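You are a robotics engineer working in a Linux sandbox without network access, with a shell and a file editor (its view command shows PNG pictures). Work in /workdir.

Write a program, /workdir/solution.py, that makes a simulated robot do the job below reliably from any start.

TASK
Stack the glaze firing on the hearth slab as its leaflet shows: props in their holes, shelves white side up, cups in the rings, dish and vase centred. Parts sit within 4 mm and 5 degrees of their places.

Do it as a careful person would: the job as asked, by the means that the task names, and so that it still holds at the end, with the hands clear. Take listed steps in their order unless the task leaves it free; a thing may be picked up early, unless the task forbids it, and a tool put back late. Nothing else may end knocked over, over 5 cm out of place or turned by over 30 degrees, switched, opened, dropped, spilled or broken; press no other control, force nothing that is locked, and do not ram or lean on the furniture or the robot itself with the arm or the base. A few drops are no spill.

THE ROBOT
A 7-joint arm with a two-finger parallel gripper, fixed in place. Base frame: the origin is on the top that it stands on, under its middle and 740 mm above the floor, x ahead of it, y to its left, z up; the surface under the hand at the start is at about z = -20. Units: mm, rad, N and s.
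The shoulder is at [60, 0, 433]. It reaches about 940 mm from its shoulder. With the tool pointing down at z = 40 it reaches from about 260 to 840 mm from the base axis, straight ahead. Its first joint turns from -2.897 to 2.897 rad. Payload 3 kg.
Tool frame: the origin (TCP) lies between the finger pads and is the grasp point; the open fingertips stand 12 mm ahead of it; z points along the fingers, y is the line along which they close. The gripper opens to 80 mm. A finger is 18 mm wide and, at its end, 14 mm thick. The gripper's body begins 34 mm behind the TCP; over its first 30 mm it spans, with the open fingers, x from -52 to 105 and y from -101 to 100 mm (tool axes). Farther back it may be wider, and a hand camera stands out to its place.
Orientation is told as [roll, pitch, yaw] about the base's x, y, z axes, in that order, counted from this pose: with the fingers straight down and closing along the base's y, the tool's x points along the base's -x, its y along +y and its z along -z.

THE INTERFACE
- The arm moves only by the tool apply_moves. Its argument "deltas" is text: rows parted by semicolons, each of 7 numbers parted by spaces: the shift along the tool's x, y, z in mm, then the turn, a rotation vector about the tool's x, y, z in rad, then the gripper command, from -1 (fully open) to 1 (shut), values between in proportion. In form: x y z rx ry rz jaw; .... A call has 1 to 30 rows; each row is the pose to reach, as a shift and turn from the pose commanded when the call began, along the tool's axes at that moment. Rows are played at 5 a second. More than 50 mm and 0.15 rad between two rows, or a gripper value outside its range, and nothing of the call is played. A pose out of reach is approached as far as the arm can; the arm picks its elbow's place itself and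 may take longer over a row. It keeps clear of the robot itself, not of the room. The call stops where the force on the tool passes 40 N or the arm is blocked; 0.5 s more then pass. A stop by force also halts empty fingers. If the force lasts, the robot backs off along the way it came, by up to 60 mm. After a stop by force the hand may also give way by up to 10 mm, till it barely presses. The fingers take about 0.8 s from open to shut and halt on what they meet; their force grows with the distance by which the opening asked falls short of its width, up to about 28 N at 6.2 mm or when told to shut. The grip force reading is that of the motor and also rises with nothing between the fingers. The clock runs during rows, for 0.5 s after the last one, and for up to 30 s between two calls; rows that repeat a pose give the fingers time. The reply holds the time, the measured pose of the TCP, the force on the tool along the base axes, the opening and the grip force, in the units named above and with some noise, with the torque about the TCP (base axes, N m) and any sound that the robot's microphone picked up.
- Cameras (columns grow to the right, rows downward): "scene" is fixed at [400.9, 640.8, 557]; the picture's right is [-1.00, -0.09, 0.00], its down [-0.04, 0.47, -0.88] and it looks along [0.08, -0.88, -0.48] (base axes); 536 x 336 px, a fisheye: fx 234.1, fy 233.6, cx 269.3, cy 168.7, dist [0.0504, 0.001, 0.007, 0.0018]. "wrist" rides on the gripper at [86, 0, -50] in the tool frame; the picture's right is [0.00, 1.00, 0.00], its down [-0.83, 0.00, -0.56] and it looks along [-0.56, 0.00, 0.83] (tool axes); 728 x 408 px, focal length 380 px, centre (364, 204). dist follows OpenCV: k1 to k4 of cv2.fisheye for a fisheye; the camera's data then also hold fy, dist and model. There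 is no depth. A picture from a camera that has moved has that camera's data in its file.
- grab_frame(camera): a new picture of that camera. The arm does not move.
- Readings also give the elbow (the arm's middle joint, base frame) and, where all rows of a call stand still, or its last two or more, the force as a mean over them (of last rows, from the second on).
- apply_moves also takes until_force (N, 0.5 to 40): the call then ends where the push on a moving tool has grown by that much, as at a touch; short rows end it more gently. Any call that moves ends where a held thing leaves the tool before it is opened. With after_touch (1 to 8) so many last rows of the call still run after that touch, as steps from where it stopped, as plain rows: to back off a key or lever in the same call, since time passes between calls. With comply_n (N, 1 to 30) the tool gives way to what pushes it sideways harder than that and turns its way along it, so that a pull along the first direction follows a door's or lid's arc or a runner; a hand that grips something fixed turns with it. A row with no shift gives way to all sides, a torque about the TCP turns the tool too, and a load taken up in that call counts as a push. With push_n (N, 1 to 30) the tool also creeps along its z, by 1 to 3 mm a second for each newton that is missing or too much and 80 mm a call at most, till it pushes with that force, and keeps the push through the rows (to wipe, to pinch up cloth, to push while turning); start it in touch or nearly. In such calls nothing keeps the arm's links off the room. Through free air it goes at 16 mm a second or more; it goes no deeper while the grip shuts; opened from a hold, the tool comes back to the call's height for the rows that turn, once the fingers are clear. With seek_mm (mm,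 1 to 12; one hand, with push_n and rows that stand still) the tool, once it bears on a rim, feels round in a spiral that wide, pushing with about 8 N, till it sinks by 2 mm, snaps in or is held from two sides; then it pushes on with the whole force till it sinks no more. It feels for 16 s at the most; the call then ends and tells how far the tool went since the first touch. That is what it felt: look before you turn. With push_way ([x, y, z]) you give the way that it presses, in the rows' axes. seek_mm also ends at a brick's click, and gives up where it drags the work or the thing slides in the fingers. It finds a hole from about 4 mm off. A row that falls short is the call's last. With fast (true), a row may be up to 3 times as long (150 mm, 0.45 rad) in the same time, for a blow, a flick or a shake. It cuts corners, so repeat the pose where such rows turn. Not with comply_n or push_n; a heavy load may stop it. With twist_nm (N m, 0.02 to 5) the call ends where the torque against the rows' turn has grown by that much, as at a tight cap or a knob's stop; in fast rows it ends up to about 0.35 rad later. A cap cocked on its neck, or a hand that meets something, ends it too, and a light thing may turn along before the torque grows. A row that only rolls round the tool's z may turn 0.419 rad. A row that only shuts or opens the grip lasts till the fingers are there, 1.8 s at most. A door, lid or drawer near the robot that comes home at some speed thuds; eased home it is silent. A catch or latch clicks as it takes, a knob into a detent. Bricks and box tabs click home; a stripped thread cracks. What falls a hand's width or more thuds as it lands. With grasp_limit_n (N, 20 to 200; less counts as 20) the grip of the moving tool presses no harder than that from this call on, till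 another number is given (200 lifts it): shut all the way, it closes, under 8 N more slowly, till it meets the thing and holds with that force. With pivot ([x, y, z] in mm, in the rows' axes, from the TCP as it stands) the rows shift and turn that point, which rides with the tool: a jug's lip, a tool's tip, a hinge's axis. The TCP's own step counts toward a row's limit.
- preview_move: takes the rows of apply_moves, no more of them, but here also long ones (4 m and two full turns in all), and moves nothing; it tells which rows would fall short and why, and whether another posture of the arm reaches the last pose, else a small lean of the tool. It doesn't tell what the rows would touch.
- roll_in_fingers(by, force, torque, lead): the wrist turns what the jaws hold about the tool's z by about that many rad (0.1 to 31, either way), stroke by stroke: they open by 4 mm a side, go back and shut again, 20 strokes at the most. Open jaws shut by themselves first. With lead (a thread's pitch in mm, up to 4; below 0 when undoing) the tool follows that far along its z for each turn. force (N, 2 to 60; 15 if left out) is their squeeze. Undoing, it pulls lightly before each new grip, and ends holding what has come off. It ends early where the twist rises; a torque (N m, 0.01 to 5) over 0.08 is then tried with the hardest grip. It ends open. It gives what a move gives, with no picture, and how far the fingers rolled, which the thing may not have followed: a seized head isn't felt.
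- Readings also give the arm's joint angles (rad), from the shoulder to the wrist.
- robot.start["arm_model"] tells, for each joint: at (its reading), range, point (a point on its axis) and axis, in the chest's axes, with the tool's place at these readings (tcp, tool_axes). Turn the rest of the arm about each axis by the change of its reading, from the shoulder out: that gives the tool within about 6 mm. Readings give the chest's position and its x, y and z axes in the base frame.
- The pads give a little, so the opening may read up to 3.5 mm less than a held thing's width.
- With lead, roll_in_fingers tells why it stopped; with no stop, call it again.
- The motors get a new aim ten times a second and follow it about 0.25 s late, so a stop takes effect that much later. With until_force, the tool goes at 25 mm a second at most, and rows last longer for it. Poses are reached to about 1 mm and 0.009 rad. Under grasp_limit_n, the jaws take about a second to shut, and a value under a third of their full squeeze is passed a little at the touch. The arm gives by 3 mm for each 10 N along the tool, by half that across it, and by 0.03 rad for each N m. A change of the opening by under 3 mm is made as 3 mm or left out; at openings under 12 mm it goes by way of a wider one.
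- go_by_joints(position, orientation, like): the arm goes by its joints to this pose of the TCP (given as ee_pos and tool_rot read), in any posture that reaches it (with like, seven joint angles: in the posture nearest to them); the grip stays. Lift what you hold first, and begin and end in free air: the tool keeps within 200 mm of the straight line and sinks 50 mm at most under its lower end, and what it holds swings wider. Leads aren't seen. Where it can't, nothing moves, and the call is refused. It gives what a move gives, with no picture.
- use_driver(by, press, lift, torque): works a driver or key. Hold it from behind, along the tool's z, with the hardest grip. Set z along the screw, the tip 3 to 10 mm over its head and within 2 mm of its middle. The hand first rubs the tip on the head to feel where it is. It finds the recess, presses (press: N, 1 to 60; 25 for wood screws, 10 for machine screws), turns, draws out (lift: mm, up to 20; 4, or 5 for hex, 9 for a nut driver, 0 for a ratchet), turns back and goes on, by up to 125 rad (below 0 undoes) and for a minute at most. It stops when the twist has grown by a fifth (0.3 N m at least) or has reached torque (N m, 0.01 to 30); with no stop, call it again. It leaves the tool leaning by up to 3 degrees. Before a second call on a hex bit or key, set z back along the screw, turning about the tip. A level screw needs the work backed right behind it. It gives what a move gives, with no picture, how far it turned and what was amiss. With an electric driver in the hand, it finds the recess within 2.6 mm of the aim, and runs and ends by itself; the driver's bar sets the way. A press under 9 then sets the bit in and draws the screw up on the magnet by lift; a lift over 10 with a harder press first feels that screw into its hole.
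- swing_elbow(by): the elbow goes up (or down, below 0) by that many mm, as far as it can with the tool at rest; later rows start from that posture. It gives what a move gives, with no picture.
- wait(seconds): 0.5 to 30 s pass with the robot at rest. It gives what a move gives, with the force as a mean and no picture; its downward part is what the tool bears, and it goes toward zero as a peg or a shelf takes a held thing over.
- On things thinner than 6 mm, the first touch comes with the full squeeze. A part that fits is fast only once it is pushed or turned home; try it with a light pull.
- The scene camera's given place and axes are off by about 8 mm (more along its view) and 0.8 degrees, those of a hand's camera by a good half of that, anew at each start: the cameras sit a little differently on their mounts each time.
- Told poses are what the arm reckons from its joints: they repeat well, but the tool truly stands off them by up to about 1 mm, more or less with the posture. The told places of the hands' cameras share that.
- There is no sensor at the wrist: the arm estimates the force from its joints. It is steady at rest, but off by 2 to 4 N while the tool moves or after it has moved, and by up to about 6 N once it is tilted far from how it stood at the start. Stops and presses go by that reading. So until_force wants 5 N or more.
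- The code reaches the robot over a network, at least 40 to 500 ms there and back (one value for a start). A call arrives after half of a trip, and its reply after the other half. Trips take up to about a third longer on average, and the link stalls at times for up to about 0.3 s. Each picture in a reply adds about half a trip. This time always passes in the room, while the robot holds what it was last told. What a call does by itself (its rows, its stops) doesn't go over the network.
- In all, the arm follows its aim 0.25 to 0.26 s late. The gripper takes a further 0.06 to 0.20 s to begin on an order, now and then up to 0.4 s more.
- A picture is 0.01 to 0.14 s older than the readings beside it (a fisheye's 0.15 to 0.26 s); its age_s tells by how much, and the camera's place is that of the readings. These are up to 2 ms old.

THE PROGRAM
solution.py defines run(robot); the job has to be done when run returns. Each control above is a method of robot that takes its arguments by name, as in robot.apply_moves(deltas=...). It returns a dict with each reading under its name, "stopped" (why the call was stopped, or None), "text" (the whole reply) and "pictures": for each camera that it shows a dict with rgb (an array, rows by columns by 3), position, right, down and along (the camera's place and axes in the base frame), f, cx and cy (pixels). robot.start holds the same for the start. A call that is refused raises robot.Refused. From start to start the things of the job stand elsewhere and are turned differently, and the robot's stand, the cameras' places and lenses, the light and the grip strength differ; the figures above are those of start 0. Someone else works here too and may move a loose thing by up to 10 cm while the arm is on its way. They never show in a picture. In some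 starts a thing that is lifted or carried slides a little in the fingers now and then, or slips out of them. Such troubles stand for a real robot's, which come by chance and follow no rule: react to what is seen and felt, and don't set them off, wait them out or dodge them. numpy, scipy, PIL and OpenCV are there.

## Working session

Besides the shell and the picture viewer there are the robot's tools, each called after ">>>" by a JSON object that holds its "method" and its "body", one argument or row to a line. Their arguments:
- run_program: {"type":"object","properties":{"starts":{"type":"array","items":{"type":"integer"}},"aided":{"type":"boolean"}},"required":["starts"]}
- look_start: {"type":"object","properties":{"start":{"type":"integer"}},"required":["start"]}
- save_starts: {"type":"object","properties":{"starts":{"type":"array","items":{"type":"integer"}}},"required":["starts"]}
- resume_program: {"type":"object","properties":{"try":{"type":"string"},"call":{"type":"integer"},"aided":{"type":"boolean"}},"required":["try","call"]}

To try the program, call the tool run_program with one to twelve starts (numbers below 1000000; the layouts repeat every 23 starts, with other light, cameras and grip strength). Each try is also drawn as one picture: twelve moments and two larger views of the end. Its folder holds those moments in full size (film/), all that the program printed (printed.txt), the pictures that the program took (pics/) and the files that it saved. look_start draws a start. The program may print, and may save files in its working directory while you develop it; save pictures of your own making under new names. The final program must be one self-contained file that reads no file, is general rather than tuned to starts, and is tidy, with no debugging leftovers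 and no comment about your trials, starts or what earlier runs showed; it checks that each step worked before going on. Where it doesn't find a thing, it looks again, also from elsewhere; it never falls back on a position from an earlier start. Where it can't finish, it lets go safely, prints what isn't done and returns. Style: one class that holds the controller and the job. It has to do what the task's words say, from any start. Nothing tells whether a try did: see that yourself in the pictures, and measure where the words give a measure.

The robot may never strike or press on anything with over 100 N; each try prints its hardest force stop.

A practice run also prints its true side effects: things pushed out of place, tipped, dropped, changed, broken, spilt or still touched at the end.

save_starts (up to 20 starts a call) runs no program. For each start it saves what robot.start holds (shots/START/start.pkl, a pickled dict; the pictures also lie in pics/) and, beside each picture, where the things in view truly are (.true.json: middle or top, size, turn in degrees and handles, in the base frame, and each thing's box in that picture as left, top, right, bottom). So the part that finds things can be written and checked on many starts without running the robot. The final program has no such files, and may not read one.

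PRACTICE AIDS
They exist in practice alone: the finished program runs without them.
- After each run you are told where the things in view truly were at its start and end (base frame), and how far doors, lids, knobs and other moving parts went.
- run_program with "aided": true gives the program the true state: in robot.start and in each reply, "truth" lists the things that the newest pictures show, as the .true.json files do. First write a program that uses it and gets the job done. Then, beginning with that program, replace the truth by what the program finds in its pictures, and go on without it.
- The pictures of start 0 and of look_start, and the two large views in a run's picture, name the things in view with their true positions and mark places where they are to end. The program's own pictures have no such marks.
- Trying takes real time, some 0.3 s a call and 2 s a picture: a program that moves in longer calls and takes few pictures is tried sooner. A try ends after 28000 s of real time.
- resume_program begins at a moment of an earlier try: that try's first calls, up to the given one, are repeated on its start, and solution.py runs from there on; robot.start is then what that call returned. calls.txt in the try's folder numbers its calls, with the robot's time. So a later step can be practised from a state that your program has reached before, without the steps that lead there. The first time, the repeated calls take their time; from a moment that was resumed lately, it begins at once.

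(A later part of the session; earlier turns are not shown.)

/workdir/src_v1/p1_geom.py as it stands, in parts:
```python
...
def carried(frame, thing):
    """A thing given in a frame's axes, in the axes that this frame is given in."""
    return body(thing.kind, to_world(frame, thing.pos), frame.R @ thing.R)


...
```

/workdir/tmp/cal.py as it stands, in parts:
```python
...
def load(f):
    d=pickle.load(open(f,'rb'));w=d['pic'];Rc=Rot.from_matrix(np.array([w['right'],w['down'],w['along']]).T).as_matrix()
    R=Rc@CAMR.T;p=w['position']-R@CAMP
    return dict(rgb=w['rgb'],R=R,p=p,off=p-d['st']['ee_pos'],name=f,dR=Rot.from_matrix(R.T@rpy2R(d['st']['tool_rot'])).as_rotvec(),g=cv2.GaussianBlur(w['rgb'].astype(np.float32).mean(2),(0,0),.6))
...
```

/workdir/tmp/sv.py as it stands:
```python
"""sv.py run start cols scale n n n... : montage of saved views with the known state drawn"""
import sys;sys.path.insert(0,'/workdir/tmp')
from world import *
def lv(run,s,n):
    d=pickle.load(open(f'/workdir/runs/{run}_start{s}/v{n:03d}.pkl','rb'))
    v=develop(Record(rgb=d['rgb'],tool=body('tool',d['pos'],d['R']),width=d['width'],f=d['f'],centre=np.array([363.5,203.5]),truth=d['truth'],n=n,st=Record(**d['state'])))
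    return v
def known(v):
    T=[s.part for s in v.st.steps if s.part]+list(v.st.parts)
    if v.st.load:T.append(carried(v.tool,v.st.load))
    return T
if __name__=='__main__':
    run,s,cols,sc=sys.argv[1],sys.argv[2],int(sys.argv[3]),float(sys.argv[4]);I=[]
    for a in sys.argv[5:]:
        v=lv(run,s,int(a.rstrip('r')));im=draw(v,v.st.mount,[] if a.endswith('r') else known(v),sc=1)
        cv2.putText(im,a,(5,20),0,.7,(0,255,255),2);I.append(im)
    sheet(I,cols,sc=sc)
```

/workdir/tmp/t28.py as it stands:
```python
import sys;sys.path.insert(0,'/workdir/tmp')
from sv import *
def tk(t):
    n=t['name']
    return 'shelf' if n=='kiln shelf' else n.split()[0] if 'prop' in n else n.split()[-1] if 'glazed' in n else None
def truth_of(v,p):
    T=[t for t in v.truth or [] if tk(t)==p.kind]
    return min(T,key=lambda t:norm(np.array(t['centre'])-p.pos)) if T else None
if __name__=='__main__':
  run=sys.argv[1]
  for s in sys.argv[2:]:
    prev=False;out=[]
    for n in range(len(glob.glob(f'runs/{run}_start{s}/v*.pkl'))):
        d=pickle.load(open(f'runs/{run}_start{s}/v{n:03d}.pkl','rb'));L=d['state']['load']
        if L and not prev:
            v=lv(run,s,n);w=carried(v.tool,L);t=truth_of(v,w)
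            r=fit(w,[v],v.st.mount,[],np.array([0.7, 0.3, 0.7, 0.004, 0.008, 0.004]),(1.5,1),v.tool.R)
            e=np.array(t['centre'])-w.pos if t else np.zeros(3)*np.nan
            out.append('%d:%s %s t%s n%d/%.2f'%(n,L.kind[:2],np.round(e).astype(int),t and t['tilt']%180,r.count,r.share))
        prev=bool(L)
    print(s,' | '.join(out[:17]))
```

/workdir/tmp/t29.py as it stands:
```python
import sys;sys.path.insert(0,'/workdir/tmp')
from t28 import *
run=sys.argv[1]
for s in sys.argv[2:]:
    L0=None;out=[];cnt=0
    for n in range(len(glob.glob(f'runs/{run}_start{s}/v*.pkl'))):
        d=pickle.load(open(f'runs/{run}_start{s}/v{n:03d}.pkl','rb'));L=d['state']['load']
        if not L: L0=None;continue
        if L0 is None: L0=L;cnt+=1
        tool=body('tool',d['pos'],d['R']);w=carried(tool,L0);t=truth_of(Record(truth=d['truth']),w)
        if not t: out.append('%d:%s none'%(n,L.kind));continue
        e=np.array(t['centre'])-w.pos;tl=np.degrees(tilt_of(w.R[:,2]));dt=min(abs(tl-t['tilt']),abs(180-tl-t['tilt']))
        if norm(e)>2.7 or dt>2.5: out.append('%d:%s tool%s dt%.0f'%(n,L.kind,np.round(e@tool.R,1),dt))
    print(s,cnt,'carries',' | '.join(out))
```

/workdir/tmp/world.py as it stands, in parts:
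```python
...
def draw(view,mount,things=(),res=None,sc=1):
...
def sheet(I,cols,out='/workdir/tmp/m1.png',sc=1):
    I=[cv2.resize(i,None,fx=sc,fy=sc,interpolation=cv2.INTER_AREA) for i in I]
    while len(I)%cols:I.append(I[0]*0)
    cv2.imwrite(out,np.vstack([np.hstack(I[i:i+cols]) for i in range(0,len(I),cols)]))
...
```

>>> {"method": "run_program", "body": {
  "starts": [25,27,28,29,31,33,34,35,37,38,42,45],
  "aided": true
}}

```text
start 25: the program ran to its end; ended at 794 s after 475 calls; force stops 0; side effects: none; picture: runs/017_start25/film.png
truly, at the start (base frame, mm): tall kiln prop middle [627.0, 516.0, -5.0], turned -46.0 degrees; tall kiln prop middle [434.0, 425.0, 26.0], turned 29.0 degrees; tall kiln prop middle [581.0, 407.0, 31.0], turned 39.0 degrees; glazed sake cup middle [750.0, 201.0, 12.0], turned 52.0 degrees; glazed sake cup middle [813.0, 123.0, 12.0], turned 102.0 degrees; glazed sake cup middle [864.0, 175.0, 12.0], turned 20.0 degrees; kiln shelf middle [372.0, 422.0, 71.0], turned 141.0 degrees; short kiln prop middle [492.0, 660.0, -7.0], turned -45.0 degrees; short kiln prop middle [506.0, 342.0, 19.0], turned 158.0 degrees; short kiln prop middle [408.0, 469.0, 19.0], turned -176.0 degrees; glazed salt dish middle [655.0, 29.0, 7.0], turned -117.0 degrees; kiln shelf middle [312.0, 362.0, 71.0], turned 141.0 degrees; glazed posy vase middle [834.0, 4.0, 33.0], turned -109.0 degrees; leaflet middle [252.0, 209.0, 113.0], turned 135.0 degrees; hearth slab middle [605.0, 251.0, 5.0], turned 135.0 degrees; kiln board middle [608.0, 254.0, 1.0], turned 135.0 degrees
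truly, at the end (base frame, mm): tall kiln prop middle [592.0, 317.0, 52.0], turned 33.0 degrees; kiln shelf middle [608.0, 254.0, 147.0], turned 135.0 degrees; short kiln prop middle [564.0, 209.0, 120.0], turned -67.0 degrees; short kiln prop middle [671.0, 238.0, 120.0], turned 143.0 degrees; short kiln prop middle [592.0, 316.0, 120.0], turned 159.0 degrees; kiln shelf middle [609.0, 254.0, 92.0], turned -104.0 degrees; glazed posy vase middle [608.0, 254.0, 193.0], turned -84.0 degrees; hearth slab middle [605.0, 251.0, 5.0], turned 135.0 degrees; kiln board middle [608.0, 254.0, 1.0], turned 135.0 degrees
Looking again: the cup is not between the fingers.
The firing is stacked.
t 793.5 calls 475 cpu 159

start 27: the program ran to its end; ended at 712 s after 490 calls; force stops 0; side effects: none; picture: runs/017_start27/film.png
truly, at the start (base frame, mm): tall kiln prop middle [586.0, 552.0, -7.0], turned 73.0 degrees; tall kiln prop middle [418.0, 392.0, 31.0], turned -118.0 degrees; tall kiln prop middle [333.0, 541.0, 31.0], turned -169.0 degrees; glazed sake cup middle [718.0, 175.0, 12.0], turned -140.0 degrees; glazed sake cup middle [808.0, 233.0, 12.0], turned -51.0 degrees; glazed sake cup middle [622.0, 114.0, 12.0], turned -47.0 degrees; kiln shelf middle [302.0, 493.0, 71.0], turned 141.0 degrees; short kiln prop middle [669.0, 404.0, 19.0], turned 0.0 degrees; short kiln prop middle [562.0, 479.0, 19.0], turned 72.0 degrees; short kiln prop middle [458.0, 435.0, 19.0], turned 108.0 degrees; glazed salt dish middle [822.0, 47.0, 7.0], turned -78.0 degrees; kiln shelf middle [242.0, 432.0, 71.0], turned 141.0 degrees; glazed posy vase middle [735.0, 275.0, 33.0], turned 53.0 degrees; hearth slab middle [534.0, 322.0, 5.0], turned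 135.0 degrees; leaflet middle [504.0, -27.0, 113.0], turned 135.0 degrees; kiln board middle [537.0, 325.0, 1.0], turned 135.0 degrees
truly, at the end (base frame, mm): tall kiln prop middle [521.0, 387.0, 52.0], turned -109.0 degrees; kiln shelf middle [537.0, 327.0, 147.0], turned 135.0 degrees; short kiln prop middle [600.0, 309.0, 120.0], turned -5.0 degrees; short kiln prop middle [492.0, 281.0, 120.0], turned 93.0 degrees; kiln shelf middle [537.0, 326.0, 92.0], turned -105.0 degrees; glazed posy vase middle [537.0, 326.0, 193.0], turned 68.0 degrees; hearth slab middle [534.0, 322.0, 5.0], turned 135.0 degrees; kiln board middle [537.0, 325.0, 1.0], turned 135.0 degrees
The firing is stacked.
t 712.4 calls 490 cpu 105

start 28: the program ran to its end; ended at 897 s after 623 calls; force stops 0; side effects: none; picture: runs/017_start28/film.png
truly, at the start (base frame, mm): tall kiln prop middle [407.0, 752.0, -7.0], turned 134.0 degrees; tall kiln prop middle [527.0, 549.0, 31.0], turned 112.0 degrees; tall kiln prop middle [325.0, 449.0, 31.0], turned -119.0 degrees; glazed sake cup middle [583.0, 277.0, 12.0], turned -109.0 degrees; glazed sake cup middle [471.0, 198.0, 12.0], turned -43.0 degrees; glazed sake cup middle [825.0, 255.0, 12.0], turned 149.0 degrees; kiln shelf middle [231.0, 563.0, 71.0], turned 141.0 degrees; short kiln prop middle [466.0, 565.0, 5.0], turned 44.0 degrees; short kiln prop middle [617.0, 524.0, -7.0], turned -48.0 degrees; short kiln prop middle [214.0, 662.0, 19.0], turned 173.0 degrees; glazed salt dish middle [633.0, 97.0, 7.0], turned 130.0 degrees; kiln shelf middle [171.0, 503.0, 71.0], turned 141.0 degrees; glazed posy vase middle [667.0, 182.0, 33.0], turned -48.0 degrees; leaflet middle [424.0, 46.0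, 113.0], turned 134.0 degrees; hearth slab middle [463.0, 392.0, 5.0], turned 135.0 degrees; kiln board middle [467.0, 396.0, 1.0], turned 135.0 degrees
truly, at the end (base frame, mm): tall kiln prop middle [450.0, 458.0, 52.0], turned 96.0 degrees; tall kiln prop middle [422.0, 350.0, 52.0], turned -135.0 degrees; glazed sake cup middle [423.0, 408.0, 37.0], turned -54.0 degrees; kiln shelf middle [466.0, 395.0, 147.0], turned -104.0 degrees; short kiln prop middle [423.0, 349.0, 120.0], turned -11.0 degrees; short kiln prop middle [529.0, 380.0, 120.0], turned -58.0 degrees; short kiln prop middle [449.0, 456.0, 120.0], turned 148.0 degrees; kiln shelf middle [467.0, 395.0, 92.0], turned -104.0 degrees; glazed posy vase middle [466.0, 395.0, 193.0], turned -13.0 degrees; hearth slab middle [463.0, 392.0, 5.0], turned 135.0 degrees; kiln board middle [467.0, 396.0, 1.0], turned 135.0 degrees
The firing is stacked.
t 897.1 calls 623 cpu 131

start 29: the program ran to its end; ended at 786 s after 470 calls; force stops 0; side effects: none; picture: runs/017_start29/film.png
truly, at the start (base frame, mm): tall kiln prop middle [429.0, 624.0, 31.0], turned -8.0 degrees; tall kiln prop middle [88.0, 797.0, -7.0], turned 42.0 degrees; tall kiln prop middle [217.0, 661.0, 31.0], turned 116.0 degrees; glazed sake cup middle [654.0, 400.0, 12.0], turned -80.0 degrees; glazed sake cup middle [631.0, 229.0, 12.0], turned -50.0 degrees; glazed sake cup middle [503.0, 156.0, 12.0], turned 102.0 degrees; kiln shelf middle [160.0, 634.0, 71.0], turned 141.0 degrees; short kiln prop middle [606.0, 538.0, -7.0], turned -45.0 degrees; short kiln prop middle [299.0, 640.0, 21.0], turned -175.0 degrees; short kiln prop middle [334.0, 591.0, 19.0], turned -171.0 degrees; glazed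 salt dish middle [546.0, 283.0, 7.0], turned 59.0 degrees; kiln shelf middle [100.0, 574.0, 71.0], turned 141.0 degrees; glazed posy vase middle [677.0, 280.0, 33.0], turned -152.0 degrees; leaflet middle [351.0, 111.0, 113.0], turned 135.0 degrees; badge bowl middle [530.0, -262.0, 131.0], turned 45.0 degrees
truly, at the end (base frame, mm): tall kiln prop middle [378.0, 529.0, 52.0], turned 180.0 degrees; kiln shelf middle [95.0, 579.0, 27.0], turned 166.0 degrees; short kiln prop middle [351.0, 421.0, 120.0], turned 162.0 degrees; short kiln prop middle [378.0, 529.0, 120.0], turned 169.0 degrees; short kiln prop middle [458.0, 451.0, 120.0], turned 165.0 degrees; glazed salt dish middle [397.0, 468.0, 112.0], turned 74.0 degrees; kiln shelf middle [395.0, 467.0, 92.0], turned -104.0 degrees; glazed posy vase middle [677.0, 280.0, 33.0], turned -152.0 degrees; leaflet middle [27.0, 404.0, 113.0], turned 137.0 degrees; shipping label middle [-61.0, 813.0, 55.0], turned 135.0 degrees; label feeder middle [-88.0, 786.0, 18.0], turned 135.0 degrees; fern stamp middle [54.0, 865.0, -8.0], turned 131.0 degrees; cream twine cone middle [-211.0, 656.0, 48.0], turned 135.0 degrees; relief ink tin middle [-6.0, 925.0, -2.0], turned 135.0 degrees; pastel box middle [132.0, 943.0, -9.0], turned -137.0 degrees; kiln board middle [396.0, 466.0, 1.0], turned 135.0 degrees
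truly, parts that move: bag sealer arm turns from 0 (shut) to 20 (open) degrees: -0 at the start, -0 to -0 on the way, -0 at the end
Looking again: the tall prop slipped out of the fingers.
Stopped: there is no way to set the shelf down. Not in place: shelf, vase.
t 785.5 calls 470 cpu 272

start 31: the program ran to its end; ended at 642 s after 456 calls; force stops 0; side effects: none; picture: runs/017_start31/film.png
truly, at the start (base frame, mm): tall kiln prop middle [513.0, 646.0, -7.0], turned 136.0 degrees; tall kiln prop middle [510.0, 561.0, 31.0], turned 109.0 degrees; tall kiln prop middle [352.0, 478.0, 31.0], turned -16.0 degrees; glazed sake cup middle [647.0, 163.0, 12.0], turned -114.0 degrees; glazed sake cup middle [776.0, 172.0, 12.0], turned 132.0 degrees; glazed sake cup middle [670.0, 360.0, 12.0], turned 61.0 degrees; kiln shelf middle [231.0, 563.0, 71.0], turned 141.0 degrees; short kiln prop middle [290.0, 585.0, 19.0], turned 127.0 degrees; short kiln prop middle [546.0, 527.0, 19.0], turned 56.0 degrees; short kiln prop middle [223.0, 771.0, -6.0], turned 44.0 degrees; glazed salt dish middle [654.0, 454.0, 2.0], turned 30.0 degrees; kiln shelf middle [171.0, 503.0, 71.0], turned 141.0 degrees; glazed posy vase middle [705.0, 112.0, 33.0], turned -68.0 degrees; leaflet middle [111.0, 351.0, 113.0], turned 135.0 degrees; cream twine cone middle [-140.0, 586.0, 48.0], turned 135.0 degrees; shipping label middle [10.0, 742.0, 55.0], turned 135.0 degrees
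truly, at the end (base frame, mm): tall kiln prop middle [422.0, 351.0, 52.0], turned -154.0 degrees; tall kiln prop middle [530.0, 380.0, 52.0], turned 94.0 degrees; glazed sake cup middle [480.0, 352.0, 37.0], turned -68.0 degrees; kiln shelf middle [468.0, 395.0, 147.0], turned -105.0 degrees; short kiln prop middle [451.0, 458.0, 120.0], turned 102.0 degrees; short kiln prop middle [530.0, 379.0, 120.0], turned 41.0 degrees; short kiln prop middle [423.0, 351.0, 120.0], turned 119.0 degrees; kiln shelf middle [468.0, 395.0, 92.0], turned -105.0 degrees; glazed posy vase middle [469.0, 395.0, 193.0], turned -33.0 degrees; hearth slab middle [463.0, 392.0, 5.0], turned 135.0 degrees; kiln board middle [467.0, 396.0, 1.0], turned 135.0 degrees
The firing is stacked.
t 641.5 calls 455 cpu 124

start 33: the program ran to its end; ended at 1593 s after 980 calls; force stops 0; side effects: none; picture: runs/017_start33/film.png
truly, at the start (base frame, mm): tall kiln prop middle [553.0, 379.0, 19.0], turned 110.0 degrees; tall kiln prop middle [626.0, 449.0, 31.0], turned 167.0 degrees; tall kiln prop middle [515.0, 656.0, -7.0], turned -44.0 degrees; glazed sake cup middle [742.0, -3.0, 12.0], turned 57.0 degrees; glazed sake cup middle [787.0, 53.0, 12.0], turned -101.0 degrees; glazed sake cup middle [903.0, 101.0, 12.0], turned -168.0 degrees; kiln shelf middle [372.0, 422.0, 71.0], turned 141.0 degrees; short kiln prop middle [694.0, 368.0, 19.0], turned -98.0 degrees; short kiln prop middle [557.0, 594.0, -7.0], turned 136.0 degrees; short kiln prop middle [408.0, 640.0, 1.0], turned 162.0 degrees; glazed salt dish middle [666.0, 25.0, 7.0], turned -63.0 degrees; kiln shelf middle [312.0, 362.0, 71.0], turned 141.0 degrees; glazed posy vase middle [856.0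, -38.0, 33.0], turned 130.0 degrees; hearth slab middle [605.0, 251.0, 5.0], turned 135.0 degrees; kiln board middle [608.0, 254.0, 1.0], turned 135.0 degrees; leaflet middle [252.0, 209.0, 113.0], turned 135.0 degrees
truly, at the end (base frame, mm): tall kiln prop middle [592.0, 315.0, 52.0], turned 162.0 degrees; glazed sake cup middle [564.0, 267.0, 37.0], turned -67.0 degrees; glazed sake cup middle [641.0, 287.0, 37.0], turned -36.0 degrees; kiln shelf middle [372.0, 422.0, 71.0], turned 141.0 degrees; short kiln prop middle [694.0, 368.0, 19.0], turned -98.0 degrees; short kiln prop middle [557.0, 594.0, -7.0], turned 136.0 degrees; short kiln prop middle [408.0, 640.0, 1.0], turned 162.0 degrees; glazed salt dish middle [666.0, 25.0, 7.0], turned -63.0 degrees; kiln shelf middle [595.0, 249.0, 96.0], turned -95.0 degrees; glazed posy vase middle [856.0, -38.0, 33.0], turned 130.0 degrees; shipping label middle [151.0, 601.0, 55.0], turned 135.0 degrees; fern stamp middle [267.0, 653.0, -8.0], turned 131.0 degrees; leaflet middle [252.0, 209.0, 113.0], turned 135.0 degrees; label feeder middle [125.0, 574.0, 18.0], turned 135.0 degrees; pastel box middle [345.0, 730.0, -9.0], turned -137.0 degrees; relief ink tin middle [207.0, 713.0, -2.0], turned 135.0 degrees
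Looking again: the cup slipped out of the fingers.
Looking again: there is no way to bring a tall prop to its place.
Looking again: there is no way to bring a tall prop to its place.
Looking again: there is no way to bring a tall prop to its place.
Looking again: there is no way to bring a tall prop to its place.
Looking again: there is no way to bring a tall prop to its place.
Stopped: dev limit. Not in place: tall prop, tall prop, tall prop, cup, cup, cup, shelf, short prop, short prop, short prop, dish, shelf, vase.
t 1593.0 calls 979 cpu 326

start 34: the program ran to its end; ended at 814 s after 496 calls; force stops 0; side effects: none; picture: runs/017_start34/film.png
truly, at the start (base frame, mm): tall kiln prop middle [586.0, 257.0, 31.0], turned -170.0 degrees; tall kiln prop middle [646.0, 486.0, 31.0], turned -100.0 degrees; tall kiln prop middle [457.0, 515.0, 31.0], turned 48.0 degrees; glazed sake cup middle [677.0, 334.0, 12.0], turned 79.0 degrees; glazed sake cup middle [752.0, 380.0, 12.0], turned 136.0 degrees; glazed sake cup middle [875.0, 108.0, 0.0], turned -129.0 degrees; kiln shelf middle [302.0, 563.0, 71.0], turned 141.0 degrees; short kiln prop middle [508.0, 551.0, 19.0], turned 146.0 degrees; short kiln prop middle [552.0, 571.0, 19.0], turned -136.0 degrees; short kiln prop middle [378.0, 732.0, 21.0], turned 135.0 degrees; glazed salt dish middle [728.0, 146.0, 7.0], turned -98.0 degrees; kiln shelf middle [242.0, 503.0, 71.0], turned 141.0 degrees; glazed posy vase middle [673.0, 65.0, 33.0], turned 2.0 degrees; hearth slab middle [534.0, 392.0, 5.0], turned 135.0 degrees; leaflet middle [466.0, 18.0, 113.0], turned 135.0 degrees; kiln board middle [537.0, 396.0, 1.0], turned 135.0 degrees
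truly, at the end (base frame, mm): kiln shelf middle [538.0, 396.0, 147.0], turned -105.0 degrees; short kiln prop middle [493.0, 350.0, 120.0], turned 131.0 degrees; short kiln prop middle [600.0, 380.0, 120.0], turned -151.0 degrees; kiln shelf middle [538.0, 396.0, 92.0], turned -105.0 degrees; glazed posy vase middle [538.0, 395.0, 193.0], turned 48.0 degrees; hearth slab middle [534.0, 392.0, 5.0], turned 135.0 degrees; kiln board middle [537.0, 396.0, 1.0], turned 135.0 degrees
truly, parts that move: bag sealer arm turns from 0 (shut) to 20 (open) degrees: -0 at the start, -0 to -0 on the way, -0 at the end
Looking again: the cup slipped out of the fingers.
Looking again: the shelf slipped out of the fingers.
The firing is stacked.
t 813.3 calls 496 cpu 97

start 35: the program ran to its end; ended at 764 s after 477 calls; force stops 0; side effects: none; picture: runs/017_start35/film.png
truly, at the start (base frame, mm): tall kiln prop middle [383.0, 374.0, 5.0], turned 135.0 degrees; tall kiln prop middle [645.0, 439.0, -7.0], turned 134.0 degrees; tall kiln prop middle [445.0, 653.0, -7.0], turned -47.0 degrees; glazed sake cup middle [822.0, -84.0, 0.0], turned -139.0 degrees; glazed sake cup middle [803.0, 152.0, 12.0], turned -96.0 degrees; glazed sake cup middle [895.0, 57.0, 12.0], turned -76.0 degrees; kiln shelf middle [302.0, 422.0, 71.0], turned 141.0 degrees; short kiln prop middle [420.0, 181.0, 19.0], turned -157.0 degrees; short kiln prop middle [551.0, 442.0, 19.0], turned -54.0 degrees; short kiln prop middle [258.0, 598.0, -7.0], turned -136.0 degrees; glazed salt dish middle [705.0, -88.0, 7.0], turned -172.0 degrees; kiln shelf middle [242.0, 362.0, 71.0], turned 141.0 degrees; glazed posy vase middle [595.0, 28.0, 33.0], turned 101.0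 degrees; shipping label middle [81.0, 601.0, 55.0], turned 135.0 degrees; label feeder middle [54.0, 574.0, 18.0], turned 135.0 degrees; fern stamp middle [196.0, 653.0, -8.0], turned 131.0 degrees
truly, at the end (base frame, mm): tall kiln prop middle [493.0, 209.0, 52.0], turned 166.0 degrees; tall kiln prop middle [600.0, 238.0, 52.0], turned -44.0 degrees; glazed sake cup middle [550.0, 210.0, 37.0], turned 26.0 degrees; kiln shelf middle [537.0, 254.0, 147.0], turned -105.0 degrees; short kiln prop middle [600.0, 237.0, 120.0], turned -151.0 degrees; short kiln prop middle [492.0, 209.0, 120.0], turned -121.0 degrees; kiln shelf middle [538.0, 254.0, 92.0], turned -105.0 degrees; glazed posy vase middle [537.0, 253.0, 193.0], turned 126.0 degrees; hearth slab middle [534.0, 251.0, 5.0], turned 135.0 degrees; kiln board middle [537.0, 255.0, 1.0], turned 135.0 degrees
The firing is stacked.
t 763.2 calls 477 cpu 114

start 37: the program ran to its end; ended at 868 s after 471 calls; force stops 0; side effects: none; picture: runs/017_start37/film.png
truly, at the start (base frame, mm): tall kiln prop middle [431.0, 139.0, 31.0], turned -52.0 degrees; tall kiln prop middle [521.0, 552.0, -6.0], turned -47.0 degrees; tall kiln prop middle [481.0, 383.0, 31.0], turned -149.0 degrees; glazed sake cup middle [756.0, 218.0, 12.0], turned -103.0 degrees; glazed sake cup middle [785.0, 72.0, 12.0], turned -145.0 degrees; glazed sake cup middle [622.0, 54.0, 12.0], turned -173.0 degrees; kiln shelf middle [302.0, 422.0, 71.0], turned 141.0 degrees; short kiln prop middle [545.0, 511.0, -7.0], turned 135.0 degrees; short kiln prop middle [600.0, 395.0, 19.0], turned -132.0 degrees; short kiln prop middle [613.0, 469.0, -7.0], turned -45.0 degrees; glazed salt dish middle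 [674.0, 342.0, 7.0], turned -20.0 degrees; kiln shelf middle [242.0, 362.0, 71.0], turned 141.0 degrees; glazed posy vase middle [759.0, -25.0, 33.0], turned -92.0 degrees; hearth slab middle [534.0, 251.0, 5.0], turned 135.0 degrees; kiln board middle [537.0, 255.0, 1.0], turned 135.0 degrees; leaflet middle [487.0, -104.0, 113.0], turned 137.0 degrees
truly, at the end (base frame, mm): tall kiln prop middle [492.0, 209.0, 52.0], turned -47.0 degrees; tall kiln prop middle [521.0, 315.0, 52.0], turned 128.0 degrees; glazed sake cup middle [493.0, 266.0, 37.0], turned -108.0 degrees; kiln shelf middle [538.0, 256.0, 147.0], turned 135.0 degrees; short kiln prop middle [599.0, 239.0, 120.0], turned -168.0 degrees; short kiln prop middle [522.0, 317.0, 120.0], turned -136.0 degrees; short kiln prop middle [493.0, 209.0, 120.0], turned -176.0 degrees; kiln shelf middle [538.0, 254.0, 92.0], turned -105.0 degrees; glazed posy vase middle [538.0, 254.0, 193.0], turned -58.0 degrees; hearth slab middle [534.0, 251.0, 5.0], turned 135.0 degrees; kiln board middle [537.0, 255.0, 1.0], turned 135.0 degrees
The firing is stacked.
t 866.9 calls 471 cpu 243

start 38: the program ran to its end; ended at 746 s after 473 calls; force stops 0; side effects: none; picture: runs/017_start38/film.png
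truly, at the start (base frame, mm): tall kiln prop middle [639.0, 353.0, 31.0], turned -43.0 degrees; tall kiln prop middle [478.0, 399.0, 31.0], turned -142.0 degrees; tall kiln prop middle [286.0, 621.0, -5.0], turned -139.0 degrees; glazed sake cup middle [791.0, 3.0, 12.0], turned -143.0 degrees; glazed sake cup middle [634.0, -4.0, 12.0], turned 27.0 degrees; glazed sake cup middle [820.0, 261.0, 0.0], turned -40.0 degrees; kiln shelf middle [302.0, 422.0, 71.0], turned 141.0 degrees; short kiln prop middle [534.0, 435.0, 19.0], turned 44.0 degrees; short kiln prop middle [400.0, 299.0, 19.0], turned 149.0 degrees; short kiln prop middle [343.0, 659.0, -5.0], turned 38.0 degrees; glazed salt dish middle [793.0, 126.0, 7.0], turned 72.0 degrees; kiln shelf middle [242.0, 362.0, 71.0], turned 141.0 degrees; glazed posy vase middle [680.0, 159.0, 33.0], turned -143.0 degrees; leaflet middle [494.0, -106.0, 113.0], turned 133.0 degrees; hearth slab middle [534.0, 251.0, 5.0], turned 135.0 degrees; kiln board middle [537.0, 254.0, 1.0], turned 135.0 degrees
truly, at the end (base frame, mm): kiln shelf middle [539.0, 254.0, 147.0], turned 135.0 degrees; short kiln prop middle [601.0, 237.0, 120.0], turned 21.0 degrees; short kiln prop middle [494.0, 208.0, 120.0], turned 148.0 degrees; kiln shelf middle [539.0, 254.0, 92.0], turned -105.0 degrees; glazed posy vase middle [540.0, 254.0, 193.0], turned -128.0 degrees; hearth slab middle [534.0, 251.0, 5.0], turned 135.0 degrees; kiln board middle [537.0, 254.0, 1.0], turned 135.0 degrees
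The firing is stacked.
t 745.9 calls 473 cpu 128

start 42: the program ran to its end; ended at 453 s after 323 calls; force stops 0; side effects: none; picture: runs/017_start42/film.png
truly, at the start (base frame, mm): tall kiln prop middle [400.0, 240.0, 31.0], turned 24.0 degrees; tall kiln prop middle [539.0, 532.0, 31.0], turned -27.0 degrees; tall kiln prop middle [275.0, 606.0, 31.0], turned 137.0 degrees; glazed sake cup middle [805.0, 64.0, 12.0], turned 84.0 degrees; glazed sake cup middle [746.0, 148.0, 12.0], turned -77.0 degrees; glazed sake cup middle [829.0, 330.0, 0.0], turned -40.0 degrees; kiln shelf middle [302.0, 493.0, 71.0], turned 141.0 degrees; short kiln prop middle [431.0, 414.0, 19.0], turned 106.0 degrees; short kiln prop middle [566.0, 487.0, 19.0], turned -6.0 degrees; short kiln prop middle [361.0, 735.0, 0.0], turned 85.0 degrees; glazed salt dish middle [689.0, 7.0, 7.0], turned -10.0 degrees; kiln shelf middle [242.0, 432.0, 71.0], turned 141.0 degrees; glazed posy vase middle [904.0, 175.0, 33.0], turned 88.0 degrees; leaflet middle [477.0, -49.0, 113.0], turned 132.0 degrees; hearth slab middle [534.0, 322.0, 5.0], turned 135.0 degrees; kiln board middle [537.0, 325.0, 1.0], turned 135.0 degrees
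truly, at the end (base frame, mm): tall kiln prop middle [492.0, 279.0, 52.0], turned 28.0 degrees; tall kiln prop middle [600.0, 309.0, 52.0], turned -53.0 degrees; tall kiln prop middle [522.0, 387.0, 52.0], turned 101.0 degrees; glazed sake cup middle [550.0, 280.0, 37.0], turned 9.0 degrees; glazed sake cup middle [494.0, 336.0, 37.0], turned -21.0 degrees; glazed sake cup middle [829.0, 330.0, 0.0], turned -40.0 degrees; kiln shelf middle [302.0, 493.0, 71.0], turned 141.0 degrees; short kiln prop middle [431.0, 414.0, 19.0], turned 106.0 degrees; short kiln prop middle [567.0, 487.0, 19.0], turned -6.0 degrees; short kiln prop middle [361.0, 735.0, 0.0], turned 85.0 degrees; glazed salt dish middle [689.0, 7.0, 7.0], turned -10.0 degrees; kiln shelf middle [242.0, 432.0, 71.0], turned 141.0 degrees; glazed posy vase middle [904.0, 175.0, 33.0], turned 88.0 degrees; hearth slab middle [534.0, 322.0, 5.0], turned 135.0 degrees; kiln board middle [537.0, 325.0, 1.0], turned 135.0 degrees; leaflet middle [477.0, -49.0, 113.0], turned 132.0 degrees
Looking again: there is no way to bring a cup to its place.
Looking again: there is no way to bring a cup to its place.
Looking again: there is no way to bring a cup to its place.
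Looking again: there is no way to bring a cup to its place.
Looking again: there is no way to bring a cup to its place.
Looking again: there is no way to bring a cup to its place.
Looking again: there is no way to bring a cup to its place.
Looking again: there is no way to bring a cup to its place.
Looking again: there is no way to bring a cup to its place.
Looking again: there is no way to bring a cup to its place.
Looking again: there is no way to bring a cup to its place.
Looking again: there is no way to bring a cup to its place.
Looking again: there is no way to bring a cup to its place.
Looking again: there is no way to bring a cup to its place.
Looking again: there is no way to bring a cup to its place.
Stopped: too many tries went wrong. Not in place: cup, shelf, short prop, short prop, short prop, dish, shelf, vase.
t 453.2 calls 323 cpu 56

start 45: the program ran to its end; ended at 1622 s after 952 calls; force stops 0; side effects: none; picture: runs/017_start45/film.png
truly, at the start (base frame, mm): tall kiln prop middle [401.0, 252.0, 31.0], turned 29.0 degrees; tall kiln prop middle [277.0, 634.0, -7.0], turned 44.0 degrees; tall kiln prop middle [350.0, 508.0, 26.0], turned 29.0 degrees; glazed sake cup middle [672.0, 377.0, 12.0], turned 136.0 degrees; glazed sake cup middle [781.0, 97.0, 12.0], turned -165.0 degrees; glazed sake cup middle [814.0, 248.0, 12.0], turned -30.0 degrees; kiln shelf middle [337.0, 457.0, 71.0], turned 141.0 degrees; short kiln prop middle [587.0, 537.0, -5.0], turned -46.0 degrees; short kiln prop middle [486.0, 405.0, 19.0], turned 102.0 degrees; short kiln prop middle [372.0, 701.0, -7.0], turned -142.0 degrees; glazed salt dish middle [730.0, 206.0, 7.0], turned 111.0 degrees; kiln shelf middle [277.0, 397.0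, 71.0], turned 141.0 degrees; glazed posy vase middle [783.0, -55.0, 33.0], turned -26.0 degrees; leaflet middle [217.0, 245.0, 113.0], turned 135.0 degrees; hearth slab middle [569.0, 286.0, 5.0], turned 135.0 degrees; leaflet middle [515.0, -91.0, 113.0], turned 136.0 degrees
truly, at the end (base frame, mm): tall kiln prop middle [556.0, 352.0, 52.0], turned 55.0 degrees; glazed sake cup middle [528.0, 300.0, 37.0], turned -159.0 degrees; kiln shelf middle [337.0, 457.0, 71.0], turned 141.0 degrees; short kiln prop middle [588.0, 537.0, -5.0], turned -47.0 degrees; short kiln prop middle [486.0, 405.0, 19.0], turned 102.0 degrees; short kiln prop middle [372.0, 701.0, -7.0], turned -142.0 degrees; glazed salt dish middle [730.0, 206.0, 7.0], turned 111.0 degrees; kiln shelf middle [557.0, 294.0, 96.0], turned -99.0 degrees; glazed posy vase middle [783.0, -55.0, 33.0], turned -26.0 degrees; shipping label middle [116.0, 636.0, 55.0], turned 135.0 degrees; fern stamp middle [231.0, 688.0, -8.0], turned 131.0 degrees; leaflet middle [217.0, 245.0, 113.0], turned 135.0 degrees; label feeder middle [89.0, 610.0, 18.0], turned 135.0 degrees; pastel box middle [309.0, 766.0, -9.0], turned -137.0 degrees; relief ink tin middle [171.0, 748.0, -2.0], turned 135.0 degrees; kiln board middle [573.0, 290.0, 1.0], turned 135.0 degrees
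truly, parts that move: eyelet press lever turns from 0 (shut) to 75 (open) degrees: -0 at the start, -0 to -0 on the way, -0 at the end
Looking again: there is no way to bring a tall prop to its place.
Looking again: there is no way to bring a tall prop to its place.
Looking again: there is no way to bring a tall prop to its place.
Looking again: there is no way to bring a tall prop to its place.
Looking again: there is no way to bring a tall prop to its place.
Stopped: dev limit. Not in place: tall prop, tall prop, tall prop, cup, cup, cup, shelf, short prop, short prop, short prop, dish, shelf, vase.
t 1622.0 calls 952 cpu 400
```

```bash
cd /workdir; export OMP_NUM_THREADS=1; python3 tmp/t29.py 017 25 27 28 29 31 33 34 35 37 38 42 45 2>&1 | sed 's/  */ /g' | cut -c1-900
```

```text
25 14 carries 65:shelf tool[2.6 0.2 1.2] dt0
27 15 carries 
28 18 carries 61:shelf tool[-4. 0.3 0.2] dt0 | 62:shelf tool[-3.7 0.4 0.5] dt0 | 125:shelf tool[-2.9 1.1 0.1] dt0
29 13 carries 73:short tool[-0.3 0.5 2.3] dt4 | 74:short tool[-1.1 0.1 2.3] dt4 | 95:shelf tool[-5.4 0.4 13.8] dt0 | 96:shelf tool[-5.1 0.2 14.5] dt0 | 97:shelf tool[-5.3 -0.2 14.2] dt1 | 98:shelf tool[-4.4 0.6 14.1] dt1 | 99:shelf tool[-4.8 -0.1 13.8] dt1 | 100:shelf tool[-5.2 -0.2 14.4] dt0 | 101:shelf tool[-4.6 -0.4 13.9] dt1 | 102:shelf tool[-5.2 0.5 14.4] dt0 | 103:shelf tool[-5.4 -0.7 13.6] dt0
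31 14 carries 
33 8 carries 65:shelf tool[13.4 0.8 -0.5] dt0 | 66:shelf tool[13.7 0.5 -0.3] dt0
34 14 carries 
35 14 carries 
37 14 carries 38:tall tool[0.4 0.3 1.2] dt3 | 39:tall tool[1. 0.2 0.9] dt4 | 72:short tool[-0.9 0.6 2.2] dt5 | 73:short tool[-1.2 0.8 2.4] dt5 | 85:dish tool[-1.3 -0.6 10.7] dt2 | 86:dish tool[-1.2 -0.8 10. ] dt1 | 87:dish tool[-0.8 -0.3 10.2] dt2
38 14 carries 76:short tool[-0.2 0.4 10.7] dt1 | 77:short tool[-0.6 0.6 10.4] dt1 | 78:short tool[ 0.1 0.9 10.5] dt1
42 5 carries 
45 8 carries 60:shelf tool[15. -0.4 7.8] dt0 | 61:shelf tool[15.3 0.1 7.9] dt0
```

```bash
cd /workdir && for s in 29 33 34; do grep -B7 -m3 "slipped" runs/017_start$s/log.txt | grep "#\|slipped" | cut -c1-260 | uniq; echo; done
```

```text
      #64 t121.4 wait [428.3 624.   56.1] w39.9 F [ 0.7 -2.4 -0.8]   
      #66 t122.7 moves1 [428.4 623.9  56. ] w27.0 F [ 0.  -2.3 -1.4]   
      #67 t123.9 moves3 [428.2 623.4  67. ] w27.0 F [-0.9 -1.2 -2. ]   
      #68 t125.2 moves4 [429.2 624.5 110.9] w0.0 F [ 1.2 -1.3 -1.8] stopped in row 4: the held thing left the tool; the commanded pose is now the measured one  
 ! take Setback('the tall prop slipped out of the fingers')

      #142 t207.7 moves1 [787.3  52.5  23.1] w42.8 F [-1.6 -0.8 -1. ]   
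      #143 t208.9 moves3 [787.1  52.8  33.4] w42.8 F [-1.8 -0.3 -1.8]   
      #144 t210.3 moves4 [787.1  52.4  78.8] w42.8 F [-1.  -0.6 -2.4]   
      #145 t211.3 joints [775.3  70.6  77.9] w42.8 F [-1.6 -0.9  0.5]  dq0.01 
      #146 t212.7 joints [745.7 152.3 134.7] w0.0 F [-1.5  5.7  2.5] the held thing left the tool; the commanded pose is now the measured one dq0.66 
  ! lower Setback('the cup slipped out of the fingers')
 ! put Setback('the cup slipped out of the fingers')

      #214 t375.7 wait [751.6 379.1  23.7] w57.8 F [-0.4 -0.7 -2.5]   
      #216 t377.9 moves1 [751.6 379.1  23.5] w43.4 F [-0.7 -0.8 -2.3]   
      #217 t379.2 moves3 [751.8 379.5  33.6] w43.4 F [ 1.  -1.5 -2.6]   
      #218 t380.8 moves4 [752.3 379.   78.3] w32.6 F [ 0.3 -1.5 -0.9] stopped in row 4: the held thing left the tool; the commanded pose is now the measured one  
 ! take Setback('the cup slipped out of the fingers')
      #269 t467.6 wait [235.8 496.6 127.9] w23.2 F [ 0.4 -0.4 -0.6]   
      #271 t469.4 moves1 [235.6 496.4 127.8] w10.0 F [-1.6 -1.2 -1.2]   
      #272 t470.9 moves4 [233.9 493.5 142.3] w10.0 F [ 1.3 -0.7 -6.2]   
      #273 t472.4 moves4 [226.5 488.3 195.4] w0.0 F [ 0.4 -0.8 -3.4] stopped in row 4: the held thing left the tool; the commanded pose is now the measured one  
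 ! take Setback('the shelf slipped out of the fingers')
```

```bash
cd /workdir && python3 - <<'EOF'
import sys;sys.path.insert(0,'/workdir/tmp')
from t28 import *
I=[]
for s,n in ((29,95),(33,65),(45,60),(28,61),(25,65),(27,60)):
    while True:
        v=lv('017',s,n)
        if v.st.load and v.st.load.kind=='shelf':break
        n+=1
    w=carried(v.tool,v.st.load);t=truth_of(v,w);print(s,n,v.st.load.pos,t['centre'],w.pos,t['yaw'],t['tilt'],np.degrees(np.arctan2(w.R[1,0],w.R[0,0])))
    im=draw(v,v.st.mount,[w]);cv2.putText(im,f'{s}/{n}',(5,20),0,.7,(0,255,255),2);I.append(im)
sheet(I,2,sc=.9)
EOF
```

```text
29 95 [-0.61 -0.27 60.49] [384.0, 475.0, 181.0] [395.6  465.79 181.48] -103.0 0 135.4182028732378
33 65 [ 0.22 -0.13 69.95] [595.0, 251.0, 139.0] [607.87 254.84 138.11] -95.0 9 135.25833902306502
45 60 [-0.17  0.15 69.78] [557.0, 295.0, 137.0] [573.51 291.48 138.68] -100.0 9 135.2513909004776
28 61 [ 0.45 -0.33 61.23] [462.0, 398.0, 138.0] [465.57 399.85 138.29] -103.0 9 134.89034086153873
25 65 [ 0.58  0.15 70.09] [605.0, 256.0, 139.0] [607.8  255.53 139.02] -103.0 9 135.60402739890222
27 67 [-0.31  0.51 57.55] [536.0, 327.0, 138.0] [536.57 326.37 137.82] -105.0 9 134.83332731188895
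```

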